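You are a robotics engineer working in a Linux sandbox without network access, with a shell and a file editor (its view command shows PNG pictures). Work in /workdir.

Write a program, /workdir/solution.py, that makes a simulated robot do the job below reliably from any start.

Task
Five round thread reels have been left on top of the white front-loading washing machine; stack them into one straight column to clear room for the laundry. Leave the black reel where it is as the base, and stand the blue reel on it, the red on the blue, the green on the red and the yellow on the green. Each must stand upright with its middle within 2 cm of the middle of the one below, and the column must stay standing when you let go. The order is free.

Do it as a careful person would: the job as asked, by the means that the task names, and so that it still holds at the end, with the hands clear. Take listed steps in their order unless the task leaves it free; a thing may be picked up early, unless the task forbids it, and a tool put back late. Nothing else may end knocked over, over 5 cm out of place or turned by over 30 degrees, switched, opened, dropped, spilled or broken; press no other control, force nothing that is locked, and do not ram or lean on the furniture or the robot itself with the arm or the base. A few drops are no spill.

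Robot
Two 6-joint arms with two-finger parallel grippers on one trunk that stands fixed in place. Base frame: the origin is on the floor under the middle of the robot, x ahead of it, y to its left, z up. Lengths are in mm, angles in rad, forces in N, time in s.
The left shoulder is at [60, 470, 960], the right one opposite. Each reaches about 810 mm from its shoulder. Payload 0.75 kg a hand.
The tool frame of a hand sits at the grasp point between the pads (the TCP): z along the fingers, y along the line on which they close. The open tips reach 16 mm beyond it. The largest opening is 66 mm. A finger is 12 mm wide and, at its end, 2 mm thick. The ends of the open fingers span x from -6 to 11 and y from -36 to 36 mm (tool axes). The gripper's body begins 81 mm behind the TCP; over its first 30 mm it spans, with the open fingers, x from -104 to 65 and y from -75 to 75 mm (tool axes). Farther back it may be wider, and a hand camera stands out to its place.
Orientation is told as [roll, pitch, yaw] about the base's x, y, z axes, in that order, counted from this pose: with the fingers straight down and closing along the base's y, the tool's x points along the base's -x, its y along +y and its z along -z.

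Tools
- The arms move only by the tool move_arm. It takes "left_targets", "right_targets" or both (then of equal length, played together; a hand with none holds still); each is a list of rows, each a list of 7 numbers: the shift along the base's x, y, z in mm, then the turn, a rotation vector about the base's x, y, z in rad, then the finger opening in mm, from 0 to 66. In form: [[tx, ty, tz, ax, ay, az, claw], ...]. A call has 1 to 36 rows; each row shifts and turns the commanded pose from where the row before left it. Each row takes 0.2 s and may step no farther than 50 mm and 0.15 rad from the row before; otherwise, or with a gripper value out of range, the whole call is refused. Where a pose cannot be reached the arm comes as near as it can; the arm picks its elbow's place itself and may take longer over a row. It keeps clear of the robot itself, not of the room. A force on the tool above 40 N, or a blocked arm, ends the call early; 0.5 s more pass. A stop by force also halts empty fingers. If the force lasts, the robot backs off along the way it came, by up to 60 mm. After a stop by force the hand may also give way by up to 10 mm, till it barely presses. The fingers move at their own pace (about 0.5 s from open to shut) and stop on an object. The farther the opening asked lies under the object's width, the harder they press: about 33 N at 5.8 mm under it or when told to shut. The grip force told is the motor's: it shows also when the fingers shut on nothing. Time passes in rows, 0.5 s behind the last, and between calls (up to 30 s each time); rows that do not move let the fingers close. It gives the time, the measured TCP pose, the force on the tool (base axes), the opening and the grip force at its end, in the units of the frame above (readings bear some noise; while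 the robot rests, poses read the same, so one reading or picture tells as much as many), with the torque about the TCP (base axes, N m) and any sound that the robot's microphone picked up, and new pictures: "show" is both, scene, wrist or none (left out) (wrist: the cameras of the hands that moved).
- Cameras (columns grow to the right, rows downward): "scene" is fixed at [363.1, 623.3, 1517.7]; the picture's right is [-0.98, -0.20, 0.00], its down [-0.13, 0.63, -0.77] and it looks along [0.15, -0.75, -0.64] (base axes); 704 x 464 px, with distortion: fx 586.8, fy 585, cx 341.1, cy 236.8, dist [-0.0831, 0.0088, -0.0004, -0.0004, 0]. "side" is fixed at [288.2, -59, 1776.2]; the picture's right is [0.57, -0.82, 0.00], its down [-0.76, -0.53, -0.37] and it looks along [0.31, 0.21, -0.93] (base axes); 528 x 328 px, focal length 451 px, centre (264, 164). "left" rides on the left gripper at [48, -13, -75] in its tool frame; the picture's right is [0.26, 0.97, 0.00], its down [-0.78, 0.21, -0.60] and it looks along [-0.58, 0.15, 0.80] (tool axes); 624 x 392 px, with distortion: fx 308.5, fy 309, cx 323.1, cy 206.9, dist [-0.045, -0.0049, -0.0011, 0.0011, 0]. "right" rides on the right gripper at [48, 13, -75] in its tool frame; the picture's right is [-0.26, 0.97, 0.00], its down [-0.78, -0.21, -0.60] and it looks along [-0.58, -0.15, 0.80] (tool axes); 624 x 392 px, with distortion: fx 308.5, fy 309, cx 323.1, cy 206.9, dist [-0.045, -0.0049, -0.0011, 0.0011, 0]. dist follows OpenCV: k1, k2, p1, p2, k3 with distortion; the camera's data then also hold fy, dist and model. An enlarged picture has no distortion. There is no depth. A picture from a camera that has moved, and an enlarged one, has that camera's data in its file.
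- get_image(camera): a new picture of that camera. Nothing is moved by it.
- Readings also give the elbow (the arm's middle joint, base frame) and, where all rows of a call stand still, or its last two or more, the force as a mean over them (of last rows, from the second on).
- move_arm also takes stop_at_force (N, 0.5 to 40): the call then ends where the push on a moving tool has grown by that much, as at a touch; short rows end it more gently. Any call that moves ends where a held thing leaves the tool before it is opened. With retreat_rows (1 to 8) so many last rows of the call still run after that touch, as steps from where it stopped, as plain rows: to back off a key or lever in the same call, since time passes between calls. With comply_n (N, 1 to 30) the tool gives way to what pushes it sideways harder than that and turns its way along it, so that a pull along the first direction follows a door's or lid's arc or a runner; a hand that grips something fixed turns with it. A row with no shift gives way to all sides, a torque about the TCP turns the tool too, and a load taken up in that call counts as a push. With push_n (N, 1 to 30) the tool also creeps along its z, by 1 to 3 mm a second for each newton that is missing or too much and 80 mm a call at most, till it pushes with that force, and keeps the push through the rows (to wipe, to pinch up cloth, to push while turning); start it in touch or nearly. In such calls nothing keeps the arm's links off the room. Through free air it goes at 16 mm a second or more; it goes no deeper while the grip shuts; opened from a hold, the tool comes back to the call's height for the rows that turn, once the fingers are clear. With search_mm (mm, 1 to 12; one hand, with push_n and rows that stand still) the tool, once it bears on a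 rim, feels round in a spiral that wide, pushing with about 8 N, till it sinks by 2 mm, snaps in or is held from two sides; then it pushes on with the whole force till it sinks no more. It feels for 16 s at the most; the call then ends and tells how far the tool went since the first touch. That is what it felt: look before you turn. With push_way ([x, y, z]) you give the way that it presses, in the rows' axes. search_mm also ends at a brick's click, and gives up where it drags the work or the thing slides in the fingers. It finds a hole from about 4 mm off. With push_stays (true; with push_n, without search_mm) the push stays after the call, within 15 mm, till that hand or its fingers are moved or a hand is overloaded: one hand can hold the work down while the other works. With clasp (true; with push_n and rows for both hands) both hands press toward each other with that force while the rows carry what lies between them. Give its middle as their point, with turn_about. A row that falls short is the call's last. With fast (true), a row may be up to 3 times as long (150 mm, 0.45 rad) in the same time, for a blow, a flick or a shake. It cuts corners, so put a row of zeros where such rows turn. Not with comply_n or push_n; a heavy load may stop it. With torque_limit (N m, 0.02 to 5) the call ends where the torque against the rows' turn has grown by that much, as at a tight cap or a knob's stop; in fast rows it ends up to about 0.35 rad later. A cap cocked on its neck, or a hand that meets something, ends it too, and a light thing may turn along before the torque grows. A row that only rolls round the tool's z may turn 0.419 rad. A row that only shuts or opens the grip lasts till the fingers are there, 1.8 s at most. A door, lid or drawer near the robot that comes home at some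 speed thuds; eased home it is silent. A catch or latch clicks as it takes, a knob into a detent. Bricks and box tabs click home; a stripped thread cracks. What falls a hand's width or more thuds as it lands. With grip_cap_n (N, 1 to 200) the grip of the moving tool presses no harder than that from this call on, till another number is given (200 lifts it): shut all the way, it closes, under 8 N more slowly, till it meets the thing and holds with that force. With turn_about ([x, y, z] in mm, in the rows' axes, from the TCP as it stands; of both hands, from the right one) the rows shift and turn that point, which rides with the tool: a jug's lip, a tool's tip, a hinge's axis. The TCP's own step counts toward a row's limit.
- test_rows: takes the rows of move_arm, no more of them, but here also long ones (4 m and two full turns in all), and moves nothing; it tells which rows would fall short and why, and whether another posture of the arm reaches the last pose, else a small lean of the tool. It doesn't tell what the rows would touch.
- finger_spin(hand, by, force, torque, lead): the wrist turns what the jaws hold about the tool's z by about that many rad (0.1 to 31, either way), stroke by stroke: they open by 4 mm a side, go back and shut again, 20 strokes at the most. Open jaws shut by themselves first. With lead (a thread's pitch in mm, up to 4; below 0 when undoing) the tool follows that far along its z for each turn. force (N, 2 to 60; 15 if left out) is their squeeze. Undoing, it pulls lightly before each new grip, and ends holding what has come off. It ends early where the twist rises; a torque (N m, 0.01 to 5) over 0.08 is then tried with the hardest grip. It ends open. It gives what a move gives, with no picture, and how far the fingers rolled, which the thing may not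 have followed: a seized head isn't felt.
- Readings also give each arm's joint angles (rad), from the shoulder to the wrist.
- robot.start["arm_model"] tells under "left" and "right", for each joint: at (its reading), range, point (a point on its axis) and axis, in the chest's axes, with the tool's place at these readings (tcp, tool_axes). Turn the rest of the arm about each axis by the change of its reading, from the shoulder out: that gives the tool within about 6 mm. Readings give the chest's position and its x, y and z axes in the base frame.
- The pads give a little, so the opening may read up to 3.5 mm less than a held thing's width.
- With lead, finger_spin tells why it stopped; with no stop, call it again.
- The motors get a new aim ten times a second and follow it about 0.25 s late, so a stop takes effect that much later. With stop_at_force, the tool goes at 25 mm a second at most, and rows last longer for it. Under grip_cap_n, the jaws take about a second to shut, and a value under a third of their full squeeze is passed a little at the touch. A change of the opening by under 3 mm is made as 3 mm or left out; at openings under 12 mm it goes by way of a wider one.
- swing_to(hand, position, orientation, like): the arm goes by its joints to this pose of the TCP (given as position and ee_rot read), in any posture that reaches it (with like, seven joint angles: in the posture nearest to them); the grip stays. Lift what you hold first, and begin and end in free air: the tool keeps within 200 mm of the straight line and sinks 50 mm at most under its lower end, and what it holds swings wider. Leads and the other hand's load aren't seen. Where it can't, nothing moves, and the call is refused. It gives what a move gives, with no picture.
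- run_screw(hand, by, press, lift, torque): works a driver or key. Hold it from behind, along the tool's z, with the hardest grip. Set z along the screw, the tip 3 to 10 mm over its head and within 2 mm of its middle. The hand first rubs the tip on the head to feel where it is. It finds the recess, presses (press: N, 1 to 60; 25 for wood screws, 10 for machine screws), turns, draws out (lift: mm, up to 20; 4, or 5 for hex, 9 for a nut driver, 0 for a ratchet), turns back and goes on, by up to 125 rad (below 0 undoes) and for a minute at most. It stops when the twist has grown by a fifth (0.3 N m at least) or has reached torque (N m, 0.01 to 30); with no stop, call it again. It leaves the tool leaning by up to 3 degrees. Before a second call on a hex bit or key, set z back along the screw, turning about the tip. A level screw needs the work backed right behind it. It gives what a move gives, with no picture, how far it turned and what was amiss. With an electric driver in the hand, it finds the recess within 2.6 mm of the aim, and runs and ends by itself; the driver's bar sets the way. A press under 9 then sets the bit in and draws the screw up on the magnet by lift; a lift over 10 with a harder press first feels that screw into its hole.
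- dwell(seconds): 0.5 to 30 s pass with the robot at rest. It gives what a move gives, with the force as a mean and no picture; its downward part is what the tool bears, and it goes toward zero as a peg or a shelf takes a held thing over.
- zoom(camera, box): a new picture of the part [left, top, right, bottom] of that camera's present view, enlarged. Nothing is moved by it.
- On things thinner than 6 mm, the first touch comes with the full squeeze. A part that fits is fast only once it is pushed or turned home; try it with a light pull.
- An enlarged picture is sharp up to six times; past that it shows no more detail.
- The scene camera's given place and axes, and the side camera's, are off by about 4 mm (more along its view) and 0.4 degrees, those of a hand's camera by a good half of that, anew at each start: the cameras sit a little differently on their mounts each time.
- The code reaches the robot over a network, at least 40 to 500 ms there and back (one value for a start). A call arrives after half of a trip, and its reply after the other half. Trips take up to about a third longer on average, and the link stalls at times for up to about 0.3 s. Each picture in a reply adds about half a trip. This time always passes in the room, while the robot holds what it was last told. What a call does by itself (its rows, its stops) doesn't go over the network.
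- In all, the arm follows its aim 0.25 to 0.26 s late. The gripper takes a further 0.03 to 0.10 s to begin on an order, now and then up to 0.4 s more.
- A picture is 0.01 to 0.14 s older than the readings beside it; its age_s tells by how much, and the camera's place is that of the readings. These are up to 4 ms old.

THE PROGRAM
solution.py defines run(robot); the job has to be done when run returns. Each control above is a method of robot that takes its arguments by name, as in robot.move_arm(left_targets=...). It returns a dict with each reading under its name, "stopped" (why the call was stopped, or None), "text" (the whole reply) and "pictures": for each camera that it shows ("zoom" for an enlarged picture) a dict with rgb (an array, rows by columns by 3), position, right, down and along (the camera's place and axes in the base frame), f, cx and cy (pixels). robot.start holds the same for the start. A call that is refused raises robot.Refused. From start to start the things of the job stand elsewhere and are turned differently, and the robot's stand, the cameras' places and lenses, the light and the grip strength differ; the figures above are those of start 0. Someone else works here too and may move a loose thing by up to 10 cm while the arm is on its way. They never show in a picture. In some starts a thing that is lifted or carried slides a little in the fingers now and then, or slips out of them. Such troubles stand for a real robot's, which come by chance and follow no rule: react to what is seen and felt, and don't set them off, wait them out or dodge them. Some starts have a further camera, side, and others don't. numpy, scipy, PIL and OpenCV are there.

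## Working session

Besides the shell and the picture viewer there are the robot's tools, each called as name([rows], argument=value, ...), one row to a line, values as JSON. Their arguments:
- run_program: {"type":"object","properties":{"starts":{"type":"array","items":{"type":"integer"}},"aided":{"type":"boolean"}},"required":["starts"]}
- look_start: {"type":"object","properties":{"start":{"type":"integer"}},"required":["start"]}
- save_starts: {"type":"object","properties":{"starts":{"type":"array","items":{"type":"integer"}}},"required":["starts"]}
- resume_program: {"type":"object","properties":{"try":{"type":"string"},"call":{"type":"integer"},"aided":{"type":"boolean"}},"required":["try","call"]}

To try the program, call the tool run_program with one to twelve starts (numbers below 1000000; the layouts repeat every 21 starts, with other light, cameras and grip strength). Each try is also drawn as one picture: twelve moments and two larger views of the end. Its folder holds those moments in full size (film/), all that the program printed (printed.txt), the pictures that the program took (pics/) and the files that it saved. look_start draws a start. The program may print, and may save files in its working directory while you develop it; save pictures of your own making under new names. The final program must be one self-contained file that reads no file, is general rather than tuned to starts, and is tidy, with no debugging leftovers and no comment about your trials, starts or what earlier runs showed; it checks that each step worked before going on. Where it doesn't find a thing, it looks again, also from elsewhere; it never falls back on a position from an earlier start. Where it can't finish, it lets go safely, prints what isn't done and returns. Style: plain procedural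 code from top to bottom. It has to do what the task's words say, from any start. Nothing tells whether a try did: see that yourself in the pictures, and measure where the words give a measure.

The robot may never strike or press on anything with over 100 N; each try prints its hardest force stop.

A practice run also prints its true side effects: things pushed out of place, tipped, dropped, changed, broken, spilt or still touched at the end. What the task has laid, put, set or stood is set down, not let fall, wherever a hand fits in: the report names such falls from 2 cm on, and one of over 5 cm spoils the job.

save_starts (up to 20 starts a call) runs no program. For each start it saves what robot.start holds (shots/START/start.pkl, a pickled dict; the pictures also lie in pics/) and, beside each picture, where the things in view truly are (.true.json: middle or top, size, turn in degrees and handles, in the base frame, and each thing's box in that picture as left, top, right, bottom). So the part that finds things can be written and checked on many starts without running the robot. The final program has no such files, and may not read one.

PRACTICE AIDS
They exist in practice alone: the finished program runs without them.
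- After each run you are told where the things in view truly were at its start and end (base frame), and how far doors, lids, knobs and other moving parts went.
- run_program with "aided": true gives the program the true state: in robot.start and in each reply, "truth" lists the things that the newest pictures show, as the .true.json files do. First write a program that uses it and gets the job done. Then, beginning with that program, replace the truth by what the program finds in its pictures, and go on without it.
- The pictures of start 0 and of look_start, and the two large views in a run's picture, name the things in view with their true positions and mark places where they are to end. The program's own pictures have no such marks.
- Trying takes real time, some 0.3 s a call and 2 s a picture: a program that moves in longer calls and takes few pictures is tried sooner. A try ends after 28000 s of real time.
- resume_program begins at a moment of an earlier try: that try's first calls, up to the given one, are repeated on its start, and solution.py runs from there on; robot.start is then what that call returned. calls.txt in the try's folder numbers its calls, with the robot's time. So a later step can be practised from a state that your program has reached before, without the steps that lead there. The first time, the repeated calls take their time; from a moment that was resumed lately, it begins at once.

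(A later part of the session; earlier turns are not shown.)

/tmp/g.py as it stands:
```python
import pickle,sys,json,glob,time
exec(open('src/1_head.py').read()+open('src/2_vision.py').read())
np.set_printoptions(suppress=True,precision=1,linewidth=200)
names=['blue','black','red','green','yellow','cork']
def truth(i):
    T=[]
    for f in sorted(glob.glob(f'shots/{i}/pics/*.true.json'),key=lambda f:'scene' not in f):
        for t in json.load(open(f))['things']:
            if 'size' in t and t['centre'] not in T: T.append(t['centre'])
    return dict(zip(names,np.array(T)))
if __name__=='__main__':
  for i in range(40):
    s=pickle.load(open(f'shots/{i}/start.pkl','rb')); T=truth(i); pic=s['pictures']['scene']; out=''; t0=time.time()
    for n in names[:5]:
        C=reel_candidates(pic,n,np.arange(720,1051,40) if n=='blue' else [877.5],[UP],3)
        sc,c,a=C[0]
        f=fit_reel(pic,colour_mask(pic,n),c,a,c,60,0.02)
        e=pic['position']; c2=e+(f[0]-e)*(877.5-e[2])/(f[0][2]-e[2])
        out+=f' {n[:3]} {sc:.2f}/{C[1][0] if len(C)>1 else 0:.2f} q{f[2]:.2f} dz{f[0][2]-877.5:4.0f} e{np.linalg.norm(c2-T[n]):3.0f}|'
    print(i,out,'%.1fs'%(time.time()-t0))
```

```bash
cd /workdir && cat src/5_job.py; cat src/debug.py; cat build.sh
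```

```text
# ---------------------------------------------------------------- finding things

def search(picture, room, colour):
    """The likeliest places (centre, axis) of a reel in a picture, standing at any level or lying."""
    if room["top"] is None:
        found = reel_candidates(picture, colour, np.arange(*SPACE_Z, 40), [UP], 3)
    else:
        found = (reel_candidates(picture, colour, room["top"] + HEIGHT * (np.arange(5) + 0.5), [UP], 3)
                 + reel_candidates(picture, colour, [room["top"] + FLANGE],
                                   [heading(angle) for angle in np.arange(12) * np.pi / 12], 3))
    return [(centre, axis) for _, centre, axis in sorted(found, key=lambda candidate: -candidate[0])[:4]]


def confirm(picture, room, colour, centre, axis):
    """The reel's centre and axis if its outline fits there, at a height where a reel can rest; else None."""
    mask, eye = colour_mask(picture, colour), picture["position"]
    centres = eye + np.outer(np.linspace(0.85, 1.15, 11), centre - eye)
    centres = (centres[:, None] + grid((-3, 0, 3), (-3, 0, 3)) @ [picture["right"], picture["down"]]).reshape(-1, 3)
    centre = centres[match_reels(picture, mask, centres, axis).argmax()]
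    centre, axis, quality, _ = fit_reel(picture, mask, centre, axis, centre, 60, 0.03 if axis[2] else 0.15)
    if quality < 0.45:
        return None
    if is_upright((centre, axis)):
        axis = UP
    if room["top"] is None:
        return centre, axis
    if is_upright((centre, axis)):
        height = room["top"] + HEIGHT * (np.clip(np.floor((centre[2] - room["top"]) / HEIGHT), 0, 4) + 0.5)
    else:
        height, axis = room["top"] + FLANGE, unit(axis * [1, 1, 0])
    if abs(height - centre[2]) > 35:
        return None
    return eye + (centre - eye) * (height - eye[2]) / (centre[2] - eye[2]), axis


def missing_reels(room):
    held = [arm["held"]["colour"] for arm in room["arms"] if arm["held"]]
    return [colour for colour in ORDER if colour not in held and colour not in room["reels"]]


def is_hidden(picture, point, things, radius):
    """Whether one of the things (points with this radius) lies between the camera and the point."""
    sight_line, offsets = unit(point - picture["position"]), np.reshape(things, (-1, 3)) - point
    return ((np.linalg.norm(np.cross(offsets, sight_line), axis=1) < radius) & (offsets @ sight_line < -FLANGE)).any()


def find_from_fixed(robot, room, camera):
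    """Find the missing reels in a fixed camera's picture, and measure each in an enlarged one."""
    picture = room["pictures"][camera] = robot.get_image(camera=camera)["pictures"][camera]
    size = np.array(picture["rgb"].shape[1::-1])
    for colour in missing_reels(room):
        for centre, axis in search(picture, room, colour):
            corner = np.clip(project(picture, centre) - size / 10, 0, size - size / 5)
            box = [int(value) for value in (*corner, *(corner + size / 5))]
            reel = confirm(robot.zoom(camera=camera, box=box)["pictures"]["zoom"], room, colour, centre, axis)
            if reel:
                room["reels"][colour] = reel
                break


def find_from_hand(robot, room, arm):
    """Find the missing reels in a hand's picture, taking its bearings from a known reel."""
    picture = hand_picture(robot, arm)
    if any(register(arm, picture, colour, reel, 45) for colour, reel in room["reels"].items()
           if in_view(picture["rgb"], project(picture, reel[0]), 40)):
        picture = hand_picture(robot, arm)
    for colour in missing_reels(room):
        for centre, axis in search(picture, room, colour):
            reel = confirm(picture, room, colour, centre, axis)
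            if reel:
                room["reels"][colour] = reel
                break


def find_from_elsewhere(robot, room):
    """Look for the missing reels with the free hands, from where they are and then from other places."""
    for y, arm in itertools.product((None, 0, 200, -200), room["arms"]):
        if arm["held"] or not missing_reels(room):
            continue
        if y is not None:
            point = np.array([np.mean(SPACE_X), y, room["top"]])
            way = heading(bearing(arm, point))
            position = arm["shoulder"] + np.clip((point - arm["shoulder"]) @ way - 230, 330, 450) * way
            position[2] = room["top"] + 210
            slope = np.arctan2(210, np.linalg.norm((point - position)[:2]) + 80)
            travel(robot, room, arm, (position, grip_turn(UP, way, slope + 0.25)))
        find_from_hand(robot, room, arm)
        park(robot, room, arm)


def measure_top(robot, room):
    """Find the height of the machine's top, and a part of it that is safe to use, from the reels on it."""
    for camera in room["cameras"]:
        if len(room["reels"]) < 3:
            find_from_fixed(robot, room, camera)
    for arm in room["arms"]:
        if not room["reels"]:
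            find_from_hand(robot, room, arm)
    if not room["reels"]:
        raise Setback("no reel is seen")
    centres = np.array([centre for centre, _ in room["reels"].values()])
    room["top"] = np.median(centres[centres[:, 2] < centres[:, 2].min() + 35, 2]) - HEIGHT / 2
    room["ground"] = Delaunay((centres[:, None, :2] + grid((-5, 5), (-5, 5))).reshape(-1, 2))
    room["reels"] = {}


def survey(robot, room):
    """Find all reels that are not in a hand, and the cork. A reel that others hide keeps its last place."""
    if room["top"] is None:
        measure_top(robot, room)
    last_seen, room["reels"], room["pictures"] = room["reels"], {}, {}
    for camera in room["cameras"]:
        if missing_reels(room):
            find_from_fixed(robot, room, camera)
            seen = [centre for centre, _ in room["reels"].values()]
            for colour in missing_reels(room):
                if colour in last_seen and is_hidden(room["pictures"][camera], last_seen[colour][0], seen, 40):
                    room["reels"][colour] = last_seen[colour]
    if missing_reels(room):
        print("looking with the hands for:", ", ".join(missing_reels(room)))
        find_from_elsewhere(robot, room)
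    find_cork(robot, room, room["pictures"]["scene"])
    if "black" in room["reels"] and is_upright(room["reels"]["black"]):
        room["base"] = room["reels"]["black"][0]


def find_cork(robot, room, scene):
    """Note where the cork stands; where only another camera shows it, it gets a wider margin."""
    others = [room["reels"]["yellow"][0]] if "yellow" in room["reels"] else []
    cork = cork_in(scene, room["top"], others)
    if cork is not None:
        room["corks"] = [(cork, CORK_RADIUS + 4)]
    if room["corks"] is None:
        views = [([robot.get_image(camera=camera)["pictures"][camera] for camera in room["cameras"][1:]], 15),
                 ([hand_picture(robot, arm) for arm in room["arms"]], 30)]
        for pictures, margin in views:
            corks = [cork_in(picture, room["top"], others) for picture in pictures]
            room["corks"] = room["corks"] or [(cork, CORK_RADIUS + margin) for cork in corks if cork is not None]


def check_unmoved(robot, room, arm):
    """See that the fixed camera does not show the bare top where it showed a reel before."""
    picture = robot.get_image(camera="scene")["pictures"]["scene"]
    find_cork(robot, room, picture)
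    whitened = colour_mask(picture, "white") - colour_mask(room["pictures"]["scene"], "white")
    position, turn = hand_pose(arm)
    elbow = elbow_at(arm, arm["joints"])
    links = np.vstack([position + hand_shape(arm["grip"]) @ turn.T, np.linspace(arm["shoulder"], elbow, 12),
                       np.linspace(elbow, position - arm["hand"] * turn[:, 2], 12)])
    for colour, (centre, axis) in room["reels"].items():
        middle = project(picture, (3 * centre + reel_shape(centre, axis)) / 4)
        if look_up(whitened, middle).mean() > 0.6 and not is_hidden(picture, centre, links, 70):
            raise Setback(f"the {colour} reel has been moved")


def register(arm, picture, colour, reel, reach):
    """Find a reel of known place in the hand's picture, within reach of where the hand expects it,
    and correct the hand's place and tilt by it."""
    centre, axis = reel
    mask, steps = colour_mask(picture, colour), np.linspace(-reach, reach, 2 * int(reach / 2.2) + 1)
    offsets = grid(steps, steps, np.linspace(-reach, reach, 7))
    sight_line = unit(centre - picture["position"])
    sideways = unit(np.cross(axis, sight_line))
    centres = centre + offsets @ [sideways, np.cross(sight_line, sideways), sight_line]
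    scores = match_reels(picture, mask, centres, axis) - 0.08 * np.linalg.norm(offsets, axis=1) / reach
    seen, seen_axis, quality, _ = fit_reel(picture, mask, centres[scores.argmax()], axis, centre, reach / 3, reach / 500)
    if quality < 0.35 or np.linalg.norm(seen - centre) > 1.5 * reach:
        return False
    correction, position = turn_between(seen_axis, axis), hand_pose(arm)[0]
    arm["tilt"] = correction @ arm["tilt"]
    arm["shift"] = arm["shift"] + centre - position - correction @ (seen - position)
    return True


def find_again(room, arm, picture, colour, reach):
    """Register the hand by a reel; if that is not there, forget its place and the hand's corrections."""
    if not register(arm, picture, colour, room["reels"][colour], reach):
        del room["reels"][colour]
        arm["shift"], arm["tilt"] = np.zeros(3), np.eye(3)
        raise Setback(f"the {colour} reel is not where it was")


def measure_held(arm, picture):
    """Measure how the reel sits in the fingers, where it may have slid or turned."""
    held, (position, turn) = arm["held"], hand_pose(arm)
    mask, steps = colour_mask(picture, held["colour"]), np.arange(-20, 21, 2)
    offsets = grid(steps, (-3, 0, 3), steps)
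    centres, options = position + (held["centre"] + offsets) @ turn.T, []
    for angle in np.linspace(-0.6, 0.6, 7):
        axis = turn @ rotation([0, angle, 0]) @ held["axis"]
        scores = match_reels(picture, mask, centres, axis) - 0.003 * np.linalg.norm(offsets, axis=1) - 0.1 * abs(angle)
        options.append((scores.max(), centres[scores.argmax()], axis))
    _, centre, axis = max(options, key=lambda option: option[0])
    centre, axis, quality, _ = fit_reel(picture, mask, centre, axis, centre, 10, 0.2)
    if quality < 0.35:
        raise Setback(f"the {held['colour']} reel is not seen in the fingers")
    held["centre"], held["axis"] = turn.T @ (centre - position), turn.T @ axis


# ---------------------------------------------------------------- handling reels

def park(robot, room, arm):
    """Bring an arm back to where it started, out of the fixed camera's view of the reels."""
    if arm["away"]:
        lead = arm["lead"]
        arm["grip"] = arm["grip"] if arm["held"] else OPEN_WIDE
        travel(robot, room, arm, in_room(arm, arm["home"]))
        arm["lead"], arm["away"] = lead, False


def withdraw(robot, room, arm):
    """Lift the hand off whatever stands between its fingers and park it, going on after a stop."""
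    for _ in range(3):
        try:
            if arm["away"]:
                position, turn = hand_pose(arm)
                move(robot, arm, [(position + 55 * UP - 14 * heading(bearing(arm, position)), turn)], pace=10.0)
                park(robot, room, arm)
        except (Setback, robot.Refused) as setback:
            print(setback)


def pick(robot, room, arm, colour, poses):
    """Close in on the reel under the eye of the hand's camera, grip it and lift it."""
    reel = room["reels"][colour]
    arm["grip"] = OPEN_TO_PICK
    travel(robot, room, arm, poses[0])
    find_again(room, arm, hand_picture(robot, arm), colour, 45)
    for pose, reach in zip(poses[:-1], (14, 12, 8)):
        settle(robot, arm, pose, 3.0)
        find_again(room, arm, hand_picture(robot, arm), colour, reach)
        if reach > 8:
            check_unmoved(robot, room, arm)
    for _ in range(3):
        settle(robot, arm, poses[-1], 1.5)
        find_again(room, arm, hand_picture(robot, arm), colour, 6)
        miss = poses[-1][1].T @ (hand_pose(arm)[0] - poses[-1][0])
        if abs(miss[1]) < 2 and np.linalg.norm(miss) < 4:
            break
    position, turn = hand_pose(arm)
    set_grip(robot, arm, 2 * FLANGE + 6)
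    set_grip(robot, arm, 0)
    if not 1.5 * THREAD < arm["opening"] < 2 * FLANGE + 4:
        set_grip(robot, arm, OPEN_TO_PICK)
        raise Setback(f"the fingers did not close on the {colour} reel")
    axis = turn.T @ reel[1]
    arm["held"] = {"colour": colour, "centre": turn.T @ (reel[0] - position), "axis": -np.sign(axis[0]) * axis}
    del room["reels"][colour]
    move(robot, arm, [(position + 25 * UP, turn), (poses[1][0] + 35 * UP, turn)], pace=8.0)
    measure_held(arm, hand_picture(robot, arm))


def foot_offset(arm, target):
    """How far the held reel's foot is beside its place, and its rim's lowest point above it."""
    position, turn = hand_pose(arm)
    axis = turn @ arm["held"]["axis"]
    offset = position + turn @ arm["held"]["centre"] - HEIGHT / 2 * axis - (target - HEIGHT / 2 * UP)
    return np.hypot(*offset[:2]), offset[2] - FLANGE * np.hypot(*axis[:2])


def let_go(robot, room, arm, place):
    colour, arm["held"] = arm["held"]["colour"], None
    room["reels"][colour] = (place, UP)
    set_grip(robot, arm, 2 * FLANGE + 4)
    set_grip(robot, arm, OPEN_WIDE if place[2] > room["top"] + HEIGHT else OPEN_TO_PICK)
    if arm["opening"] < OPEN_TO_PICK - 6:
        raise Setback("the fingers did not open")


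def stack(robot, room, arm, base, way):
    """Stand the held reel on the base reel, measuring one against the other all the way down."""
    held, target = arm["held"], room["reels"][base][0] + HEIGHT * UP

    def look(reach):
        picture = hand_picture(robot, arm)
        measure_held(arm, picture)
        find_again(room, arm, picture, base, reach)

    travel(robot, room, arm, place_poses(held, target, way)[0])
    look(40)
    for step, reach in enumerate((14, 10, 7, 6)):
        settle(robot, arm, place_poses(held, target, way)[step], 3.0 if step < 3 else 1.3)
        look(reach)
    stalled = False
    for _ in range(14):
        beside, gap = foot_offset(arm, target)
        if beside < 3.5 and gap < (2.5 if stalled else 0.7):
            let_go(robot, room, arm, target)
            return
        position, turn = hand_pose(arm)
        if beside > (2.2 if gap > 4.5 else 3.5):
            if gap < 4.5:
                move(robot, arm, [(position + HOVER * UP, turn)], pace=4.0)
            settle(robot, arm, place_pose(held, target, way, 0, HOVER), 1.0)
            stalled = False
        else:
            move(robot, arm, [(position - (gap + 0.5 if gap < 4.5 else gap - 3) * UP, turn)], pace=1.5)
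            stalled = position[2] - hand_pose(arm)[0][2] < 0.5
        look(5)
    raise Setback(f"the {held['colour']} reel could not be lined up with the {base} one")


def set_down(robot, room, arm, spot, way):
    """Stand the held reel on the top, lowering it till the hand sinks no more."""
    held = arm["held"]
    travel(robot, room, arm, place_poses(held, spot, way)[1])
    measure_held(arm, hand_picture(robot, arm))
    settle(robot, arm, place_pose(held, spot, way, 0, 22), 2.0)
    measure_held(arm, hand_picture(robot, arm))
    settle(robot, arm, place_pose(held, spot, way, 0, 12), 2.0)
    stalls, lead = 0, arm["lead"]
    for _ in range(18):
        position, turn = hand_pose(arm)
        move(robot, arm, [(position - 2.5 * UP, turn)], pace=4.0)
        stalls = stalls + 1 if position[2] - hand_pose(arm)[0][2] < 1.0 else 0
        if stalls == 0:
            lead = arm["lead"]
        elif stalls == 2:
            let_go(robot, room, arm, spot)
            arm["lead"] = lead
            return
    raise Setback("the top was not felt under the reel")


def column_height(room):
    """How many reels, from the black one up, stand as they should."""
    below = None
    for level, colour in enumerate(ORDER):
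        reel = room["reels"].get(colour)
        if not reel or not is_upright(reel) or abs(reel[0][2] - room["top"] - HEIGHT * (level + 0.5)) > HEIGHT / 2:
            return level
        if below is not None and np.linalg.norm((reel[0] - below)[:2]) > FLANGE:
            return level
        below = reel[0]
    return len(ORDER)


def stand_aside(robot, room, arm, spots):
    """Stand the held reel on the first of these spots that the hand reaches, or on another free one."""
    for spot in spots + free_spots(room, arm["held"]["colour"]):
        rating, way = best_place(room, arm, arm["held"], spot)
        if rating > -np.inf:
            set_down(robot, room, arm, spot, way)
            return
    raise Setback(f"there is no place to stand the {arm['held']['colour']} reel")


def bring_next(robot, room, level):
    """Stack the next reel, or stand it where it can be taken better. A reel still in a hand comes first."""
    colour, arm, spots = ORDER[level], next((arm for arm in room["arms"] if arm["held"]), None), []
    target = room["reels"][ORDER[level - 1]][0] + HEIGHT * UP if level else room["base"]
    if arm is None:
        if colour not in room["reels"] or target is None:
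            raise Setback(f"the {colour} reel is not found")
        arm, poses, goal = plan_carry(room, colour, target)
        spots = [] if level and goal is target else [goal]
        pick(robot, room, arm, colour, poses)
    if level and not spots and arm["held"]["colour"] == colour:
        rating, way = best_place(room, arm, arm["held"], target)
        if rating > -np.inf:
            stack(robot, room, arm, ORDER[level - 1], way)
            return
    stand_aside(robot, room, arm, spots)


def run(robot):
    arms = [new_arm(robot.start, name) for name in ("left", "right")]
    room = {"arms": arms, "cameras": [name for name in ("scene", "side") if name in robot.start["pictures"]],
            "pictures": {}, "top": None, "ground": None, "base": None, "reels": {}, "corks": None}
    level = 0
    for rounds_left in range(ROUNDS, -1, -1):
        try:
            survey(robot, room)
            level = column_height(room)
            if level == len(ORDER):
                print("done: the five reels stand in one column")
                return
            if rounds_left:
                bring_next(robot, room, level)
            for arm in arms:
                if arm["held"] and not rounds_left:
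                    stand_aside(robot, room, arm, [])
        except (Setback, robot.Refused) as setback:
            print(setback)
        for arm in arms:
            withdraw(robot, room, arm)
    print("not done; these reels are not in the column:", ", ".join(ORDER[level:]))


# ======== DEBUG
import time as _time, traceback as _tb
np.set_printoptions(suppress=True, precision=1, linewidth=200)
import builtins as _b
_OUT=open('log.txt','w')
def print(*a,**k):
    _b.print(*a,file=_OUT,flush=True)
    if not str(a[0]).startswith((' ','SURVEY','PLAN')): _b.print(*[str(x)[:600] for x in a])
_TILES=[]; _N=[0]; _LABEL=['']
def _wrap(name):
    def deco(f):
        old=globals()[name]
        globals()[name]=lambda *a,**k: f(old,*a,**k)
    return deco
@_wrap('fit_reel')
def _(old,picture,mask,start,axis,*a):
    r=old(picture,mask,start,axis,*a)
    im=np.ascontiguousarray(picture['rgb'][:,:,::-1]).copy()
    px=project(picture,outline(picture['position'],r[0],r[1],0.1)[0])
    for p in px[::2]: cv2.circle(im,(int(round(p[0])),int(round(p[1]))),1,(255,0,255),-1)
    c=np.clip(px.mean(0),[110,110],np.array(im.shape[1::-1])-110).astype(int)
    im=cv2.resize(im[c[1]-110:c[1]+110,c[0]-110:c[0]+110],(176,176),interpolation=cv2.INTER_AREA)
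    cv2.putText(im,'%d q%.2f v%.2f'%(len(_TILES),r[2],r[3]),(2,170),0,0.45,(0,255,255),1)
    _TILES.append(im); _LABEL[0]='#%d q%.2f v%.2f'%(len(_TILES)-1,r[2],r[3])
    return r
@_wrap('confirm')
def _(old,picture,room,colour,c,a):
    r=old(picture,room,colour,c,a)
    if r is None or room['top'] is None: print('   confirm',colour,_LABEL[0],c,None if r is None else r[0])
    return r
@_wrap('survey')
def _(old,robot,room):
    old(robot,room); print('SURVEY top %.1f'%(room['top'] or 0),{k:(v[0].round(1).tolist()+([] if v[1][2] else v[1].round(2).tolist())) for k,v in room['reels'].items()},[(c.round().tolist(),r) for c,r in room['corks'] or ()])
@_wrap('register')
def _(old,arm,picture,colour,reel,reach):
    s,t=arm['shift'],arm['tilt']; r=old(arm,picture,colour,reel,reach)
    print('   reg',colour,reach,r,_LABEL[0],'dshift',arm['shift']-s,'shift',arm['shift'],'tilt',np.degrees(Rotation.from_matrix(arm['tilt']).as_rotvec()))
    return r
@_wrap('measure_held')
def _(old,arm,picture):
    try: old(arm,picture)
    finally:
        h=arm['held']; print('   held',_LABEL[0],h['centre'],'pitch %.1f roll %.1f'%(np.degrees(np.arcsin(-h['axis'][2])),np.degrees(h['axis'][1])),'open',arm['opening'])
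@_wrap('move')
def _(old,robot,arm,poses,pace=14.0):
    p0=hand_pose(arm)[0]; old(robot,arm,poses,pace); p,R=hand_pose(arm)
    print('      move',arm['name'][0],len(poses),'by',poses[-1][0]-p0,'err',p-poses[-1][0],np.degrees(Rotation.from_matrix(R@poses[-1][1].T).as_rotvec()),'lead',(arm['lead']*1e3).round(),'band',(arm['band']*1e3).round()[[0,1,2,4]],'q',arm['joints'][2:],'F %.0f'%np.linalg.norm(_LAST[0][arm['name']+'_ft_force']),'t',_LAST[0]['t'])
@_wrap('foot_offset')
def _(old,arm,target):
    r=old(arm,target); print('   FOOT beside %.1f gap %.1f'%r); return r
@_wrap('plan_carry')
def _(old,room,colour,target):
    t=_time.process_time(); arm,poses,goal=old(room,colour,target); z=poses[-1][1][:,2]
    print('PLAN',colour,arm['name'],'pitch %.0f swing %.0f'%(np.degrees(np.arcsin(-z[2])),np.degrees(np.arctan2(z[1],z[0])-bearing(arm,poses[-1][0]))),'direct' if goal is target else 'RELAY',goal,'rate %.1f'%rate(arm,poses,hand_shape(OPEN_TO_PICK),obstacles(room,arm,colour),room['top']),'cpu %.1f'%(_time.process_time()-t))
    return arm,poses,goal
_LOG=[]; _LAST=[None]
@_wrap('send')
def _(old,robot,arm,rows):
    b=arm['joints']
    try: old(robot,arm,rows)
    finally:
        r=_LAST[0]; n=arm['name']
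        _LOG.append(np.r_[n=='left',r['t'],len(rows),joints_for(arm,arm['aim'],arm['joints']),arm['joints'],b,r[n+'_joint angles'],r[n+'_ft_force'],arm['way'],bool(r['stopped'])])
class _Robot:
    def __init__(s,r): s._r=r; s.start=r.start; s.Refused=r.Refused
    def __getattr__(s,n):
        def call(**k):
            r=getattr(s._r,n)(**k); _N[0]+=1
            if n=='move_arm': _LAST[0]=r
            odd=[l for l in r['text'].split('\n') if not l.startswith(('t:','left_','right_','chest','stops so far','stopped in')) and 'times; it has' not in l]
            if n=='move_arm' and (r['stopped'] or odd): print('!!! call',_N[0],'t',r.get('t'),r['stopped'],odd)
            return r
        return call
@_wrap('run')
def _(old,robot):
    try: old(_Robot(robot))
    except Exception: print('CRASH',_tb.format_exc())
    finally:
        np.save('log.npy',np.array(_LOG))
        T=_TILES+[np.zeros((176,176,3),np.uint8)]*(-len(_TILES)%60)
        for b in range(0,len(T),60):
            cv2.imwrite('fits%d.jpg'%(b//60),np.vstack([np.hstack(T[b+i:b+i+10]) for i in range(0,60,10)]))
#!/bin/sh
cd /workdir; cat src/1_head.py src/2_vision.py src/3_arm.py src/4_plan.py src/5_job.py > solution.py
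[ "$1" = debug ] && cat src/debug.py >> solution.py
python3 -c "import ast;ast.parse(open('/workdir/solution.py').read())"
```

View /workdir/start0/pics/000_scene.png

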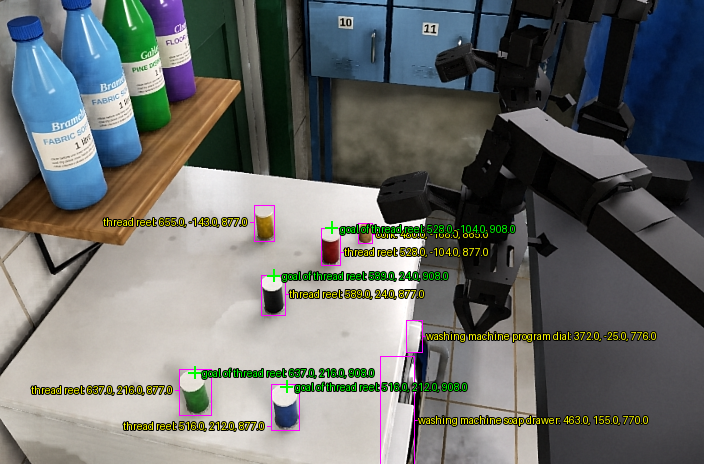

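```bash
cd /workdir && ls runs runs/008 runs/008/* | head -70; cat /tmp/l2.py; cat /tmp/ds.py; cat /tmp/p.py
```

```text
runs:
003_start0
004_start0
004_start3
004_start8
005_start0
006_start0
007_start0
008_start0
008_start1
008_start14
008_start20
import sys,pickle,re,numpy as np
sys.path.insert(0,'/workdir')
import solution as S
from scipy.optimize import least_squares
from scipy.spatial.transform import Rotation as Ro
np.set_printoptions(suppress=True,precision=1,linewidth=220)
def nums(s): return np.array([float(x) for x in re.findall(r'-?\d+\.?\d*',s)])
for s,tmax in ((0,1e9),(1,300),(14,1e9),(20,1000)):
  st=pickle.load(open(f'/workdir/shots/{s}/start.pkl','rb'))
  L=np.load(f'/workdir/runs/008_start{s}/log.npy')
  for n in ('left','right'):
    arm=S.new_arm(st,n); q0=arm['joints'].copy(); Q=[];LD=[]
    for l in open(f'/workdir/runs/008_start{s}/log.txt'):
        if not l.startswith('      move '+n[0]): continue
        t=float(l.split()[-1])
        if t>tmax: continue
        r=L[np.argmin(abs(L[:,1]-t))]; 
        if abs(r[13])<0.25: continue
        Q.append(r[9:15]); LD.append(nums(l[l.index('lead'):l.index('band')])*1e-3)
    if len(Q)<15: continue
    Q=np.array(Q);LD=np.array(LD)
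    def pred(d,Dl,dl):
        out=[]
        for q in Q:
            p,R=S.pose_at(arm,q-dl); out.append(S.joints_for(arm,(p-d,R@Dl.T),q)-q)
        return np.array(out)
    def mA(x):
        p0,R0=S.pose_at(arm,q0); p1,R1=S.pose_at(arm,q0-x[:6]*1e-3)
        return pred(p1-p0,R0.T@R1,x[:6]*1e-3)+np.r_[0,x[6:8],0,x[8],0]*1e-3
    def mB(x): return pred(x[:3],S.rotation(x[3:6]*1e-3),np.zeros(6))
    def mC(x): return pred(x[:3],S.rotation(x[3:6]*1e-3),np.zeros(6))+x[6:12]*1e-3
    print(s,n,len(Q),'const',np.median(abs(LD-np.median(LD,0)),0)*1.48e3)
    for name,m,k in (('A',mA,9),('B',mB,6),('C',mC,12)):
        r=least_squares(lambda x:np.r_[((m(x)-LD)*1e3).ravel()/4,x/60],np.zeros(k),loss='soft_l1')
        print('   ',name,'res',np.median(abs(m(r.x)-LD),0)*1.48e3,'x',r.x)
import re,glob,json,pickle,sys,os,numpy as np,cv2
sys.path.insert(0,'/workdir'); import solution as S
from scipy.spatial.transform import Rotation as Ro
def nums(s): return np.array([float(x) for x in re.findall(r'-?\d+\.?\d*',s)])
def build(run,start):
    st=pickle.load(open(f'/workdir/shots/{start}/start.pkl','rb')); mount={}
    for n in ('left','right'):
        a=S.new_arm(st,n); p,R=a['read']; c=st['pictures'][n]
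        mount[n]=(R.T@(c['position']-p),R.T@np.column_stack([c['right'],c['down'],c['along']]))
    files=sorted(f for f in glob.glob(run+'/pics/*.png') if re.search(r'_(left|right)\.png',f) and '/000_' not in f)
    groups=[]; prev=None; reels={}; colour=None
    for l in open(run+'/log.txt'):
        if l.startswith('SURVEY'): reels=eval(l[l.index('{'):l.index('}')+1])
        if l.startswith('PLAN'): colour=l.split()[1]
        if l.startswith('   held'):
            groups.append({'held':(colour,nums(l[l.index('['):])[:5]),'qh':float(re.search(r'q(\d\.\d+)',l)[1])}); prev='held'; continue
        if l.startswith('   reg'):
            w=l.split(); v=nums(l[l.index('dshift'):])
            g={'reg':(w[1],int(w[2]),np.array(reels[w[1]][:3]),v[3:6]-v[:3],v[6:9]),'qr':float(w[5][1:])}
            if prev=='held': groups[-1].update(g)
            else: groups.append(g)
        prev=None
    print(run,len(files),len(groups))
    files=files[len(files)-len(groups):]
    for f,g in zip(files,groups):
        j=json.load(open(f[:-4]+'.json')); n=f[:-4].split('_')[-1]
        pic={k:np.array(j[k]) if isinstance(j[k],list) else j[k] for k in j}
        pic['rgb']=cv2.imread(f)[:,:,::-1].copy()
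        R=np.column_stack([pic['right'],pic['down'],pic['along']])@mount[n][1].T; R=Ro.from_matrix(R).as_matrix()
        g.update(file=f,pic=pic,read=(pic['position']-R@mount[n][0],R),name=n,start=start)
    return groups
if __name__=='__main__':
    D=[]
    for s in (0,1,14,20): D+=build(f'/workdir/runs/008_start{s}',s)
    pickle.dump(D,open('/tmp/ds.pkl','wb'))
    print(D[0]['pic'].keys())
    for i,g in enumerate(D):
        if g.get('qr',1)<0.45 or g.get('qh',1)<0.5: print(i,g['start'],g['file'][-13:],g.get('qh'),g.get('qr'),end=' | ')
exec(open('/tmp/g.py').read().split("if __name__")[0])
exec(open('solution.py').read())
s=pickle.load(open('shots/0/start.pkl','rb'))
for n in ('left','right'):
    a=new_arm(s,n); p,R=pose_at(a,a['joints']); print(a['joints'].round(3).tolist(),s[n+'_joint angles'],p-a['read'][0],abs(R-a['read'][1]).max(),a['upper'],a['fore'],a['hand'])
for i in [int(a) for a in sys.argv[1:]] or range(21):
    s=pickle.load(open(f'shots/{i}/start.pkl','rb')); T=truth(i)
    arms=[new_arm(s,n) for n in ('left','right')]
    room={'arms':arms,'top':850,'reels':{n:(T[n]+[0,0,.5],UP) for n in ORDER},'corks':[(T['cork'],18)],'ground':Delaunay([T[n][:2] for n in ORDER])}
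    out='';t0=time.time()
    for lv in range(1,5):
        for k in range(3):
            c=ORDER[lv]; target=room['reels'][ORDER[lv-1]][0]+55*UP
            arm,poses,goal=plan_carry(room,c,target); z=poses[-1][1][:,2]
            out+=' %s:%s p%.0f s%.0f r%.0f%s'%(c[0],arm['name'][0],np.degrees(np.arcsin(-z[2])),np.degrees(np.arctan2(z[1],z[0])-bearing(arm,poses[-1][0])),rate(arm,poses,hand_shape(58),obstacles(room,arm,c),850),' |' if goal is target else ' ->%s'%goal[:2])
            room['reels'][c]=(goal,UP)
            if goal is target: break
    print(i,out,'%.0fs'%(time.time()-t0))ls: cannot access 'runs/008': No such file or directory
ls: cannot access 'runs/008/*': No such file or directory
```

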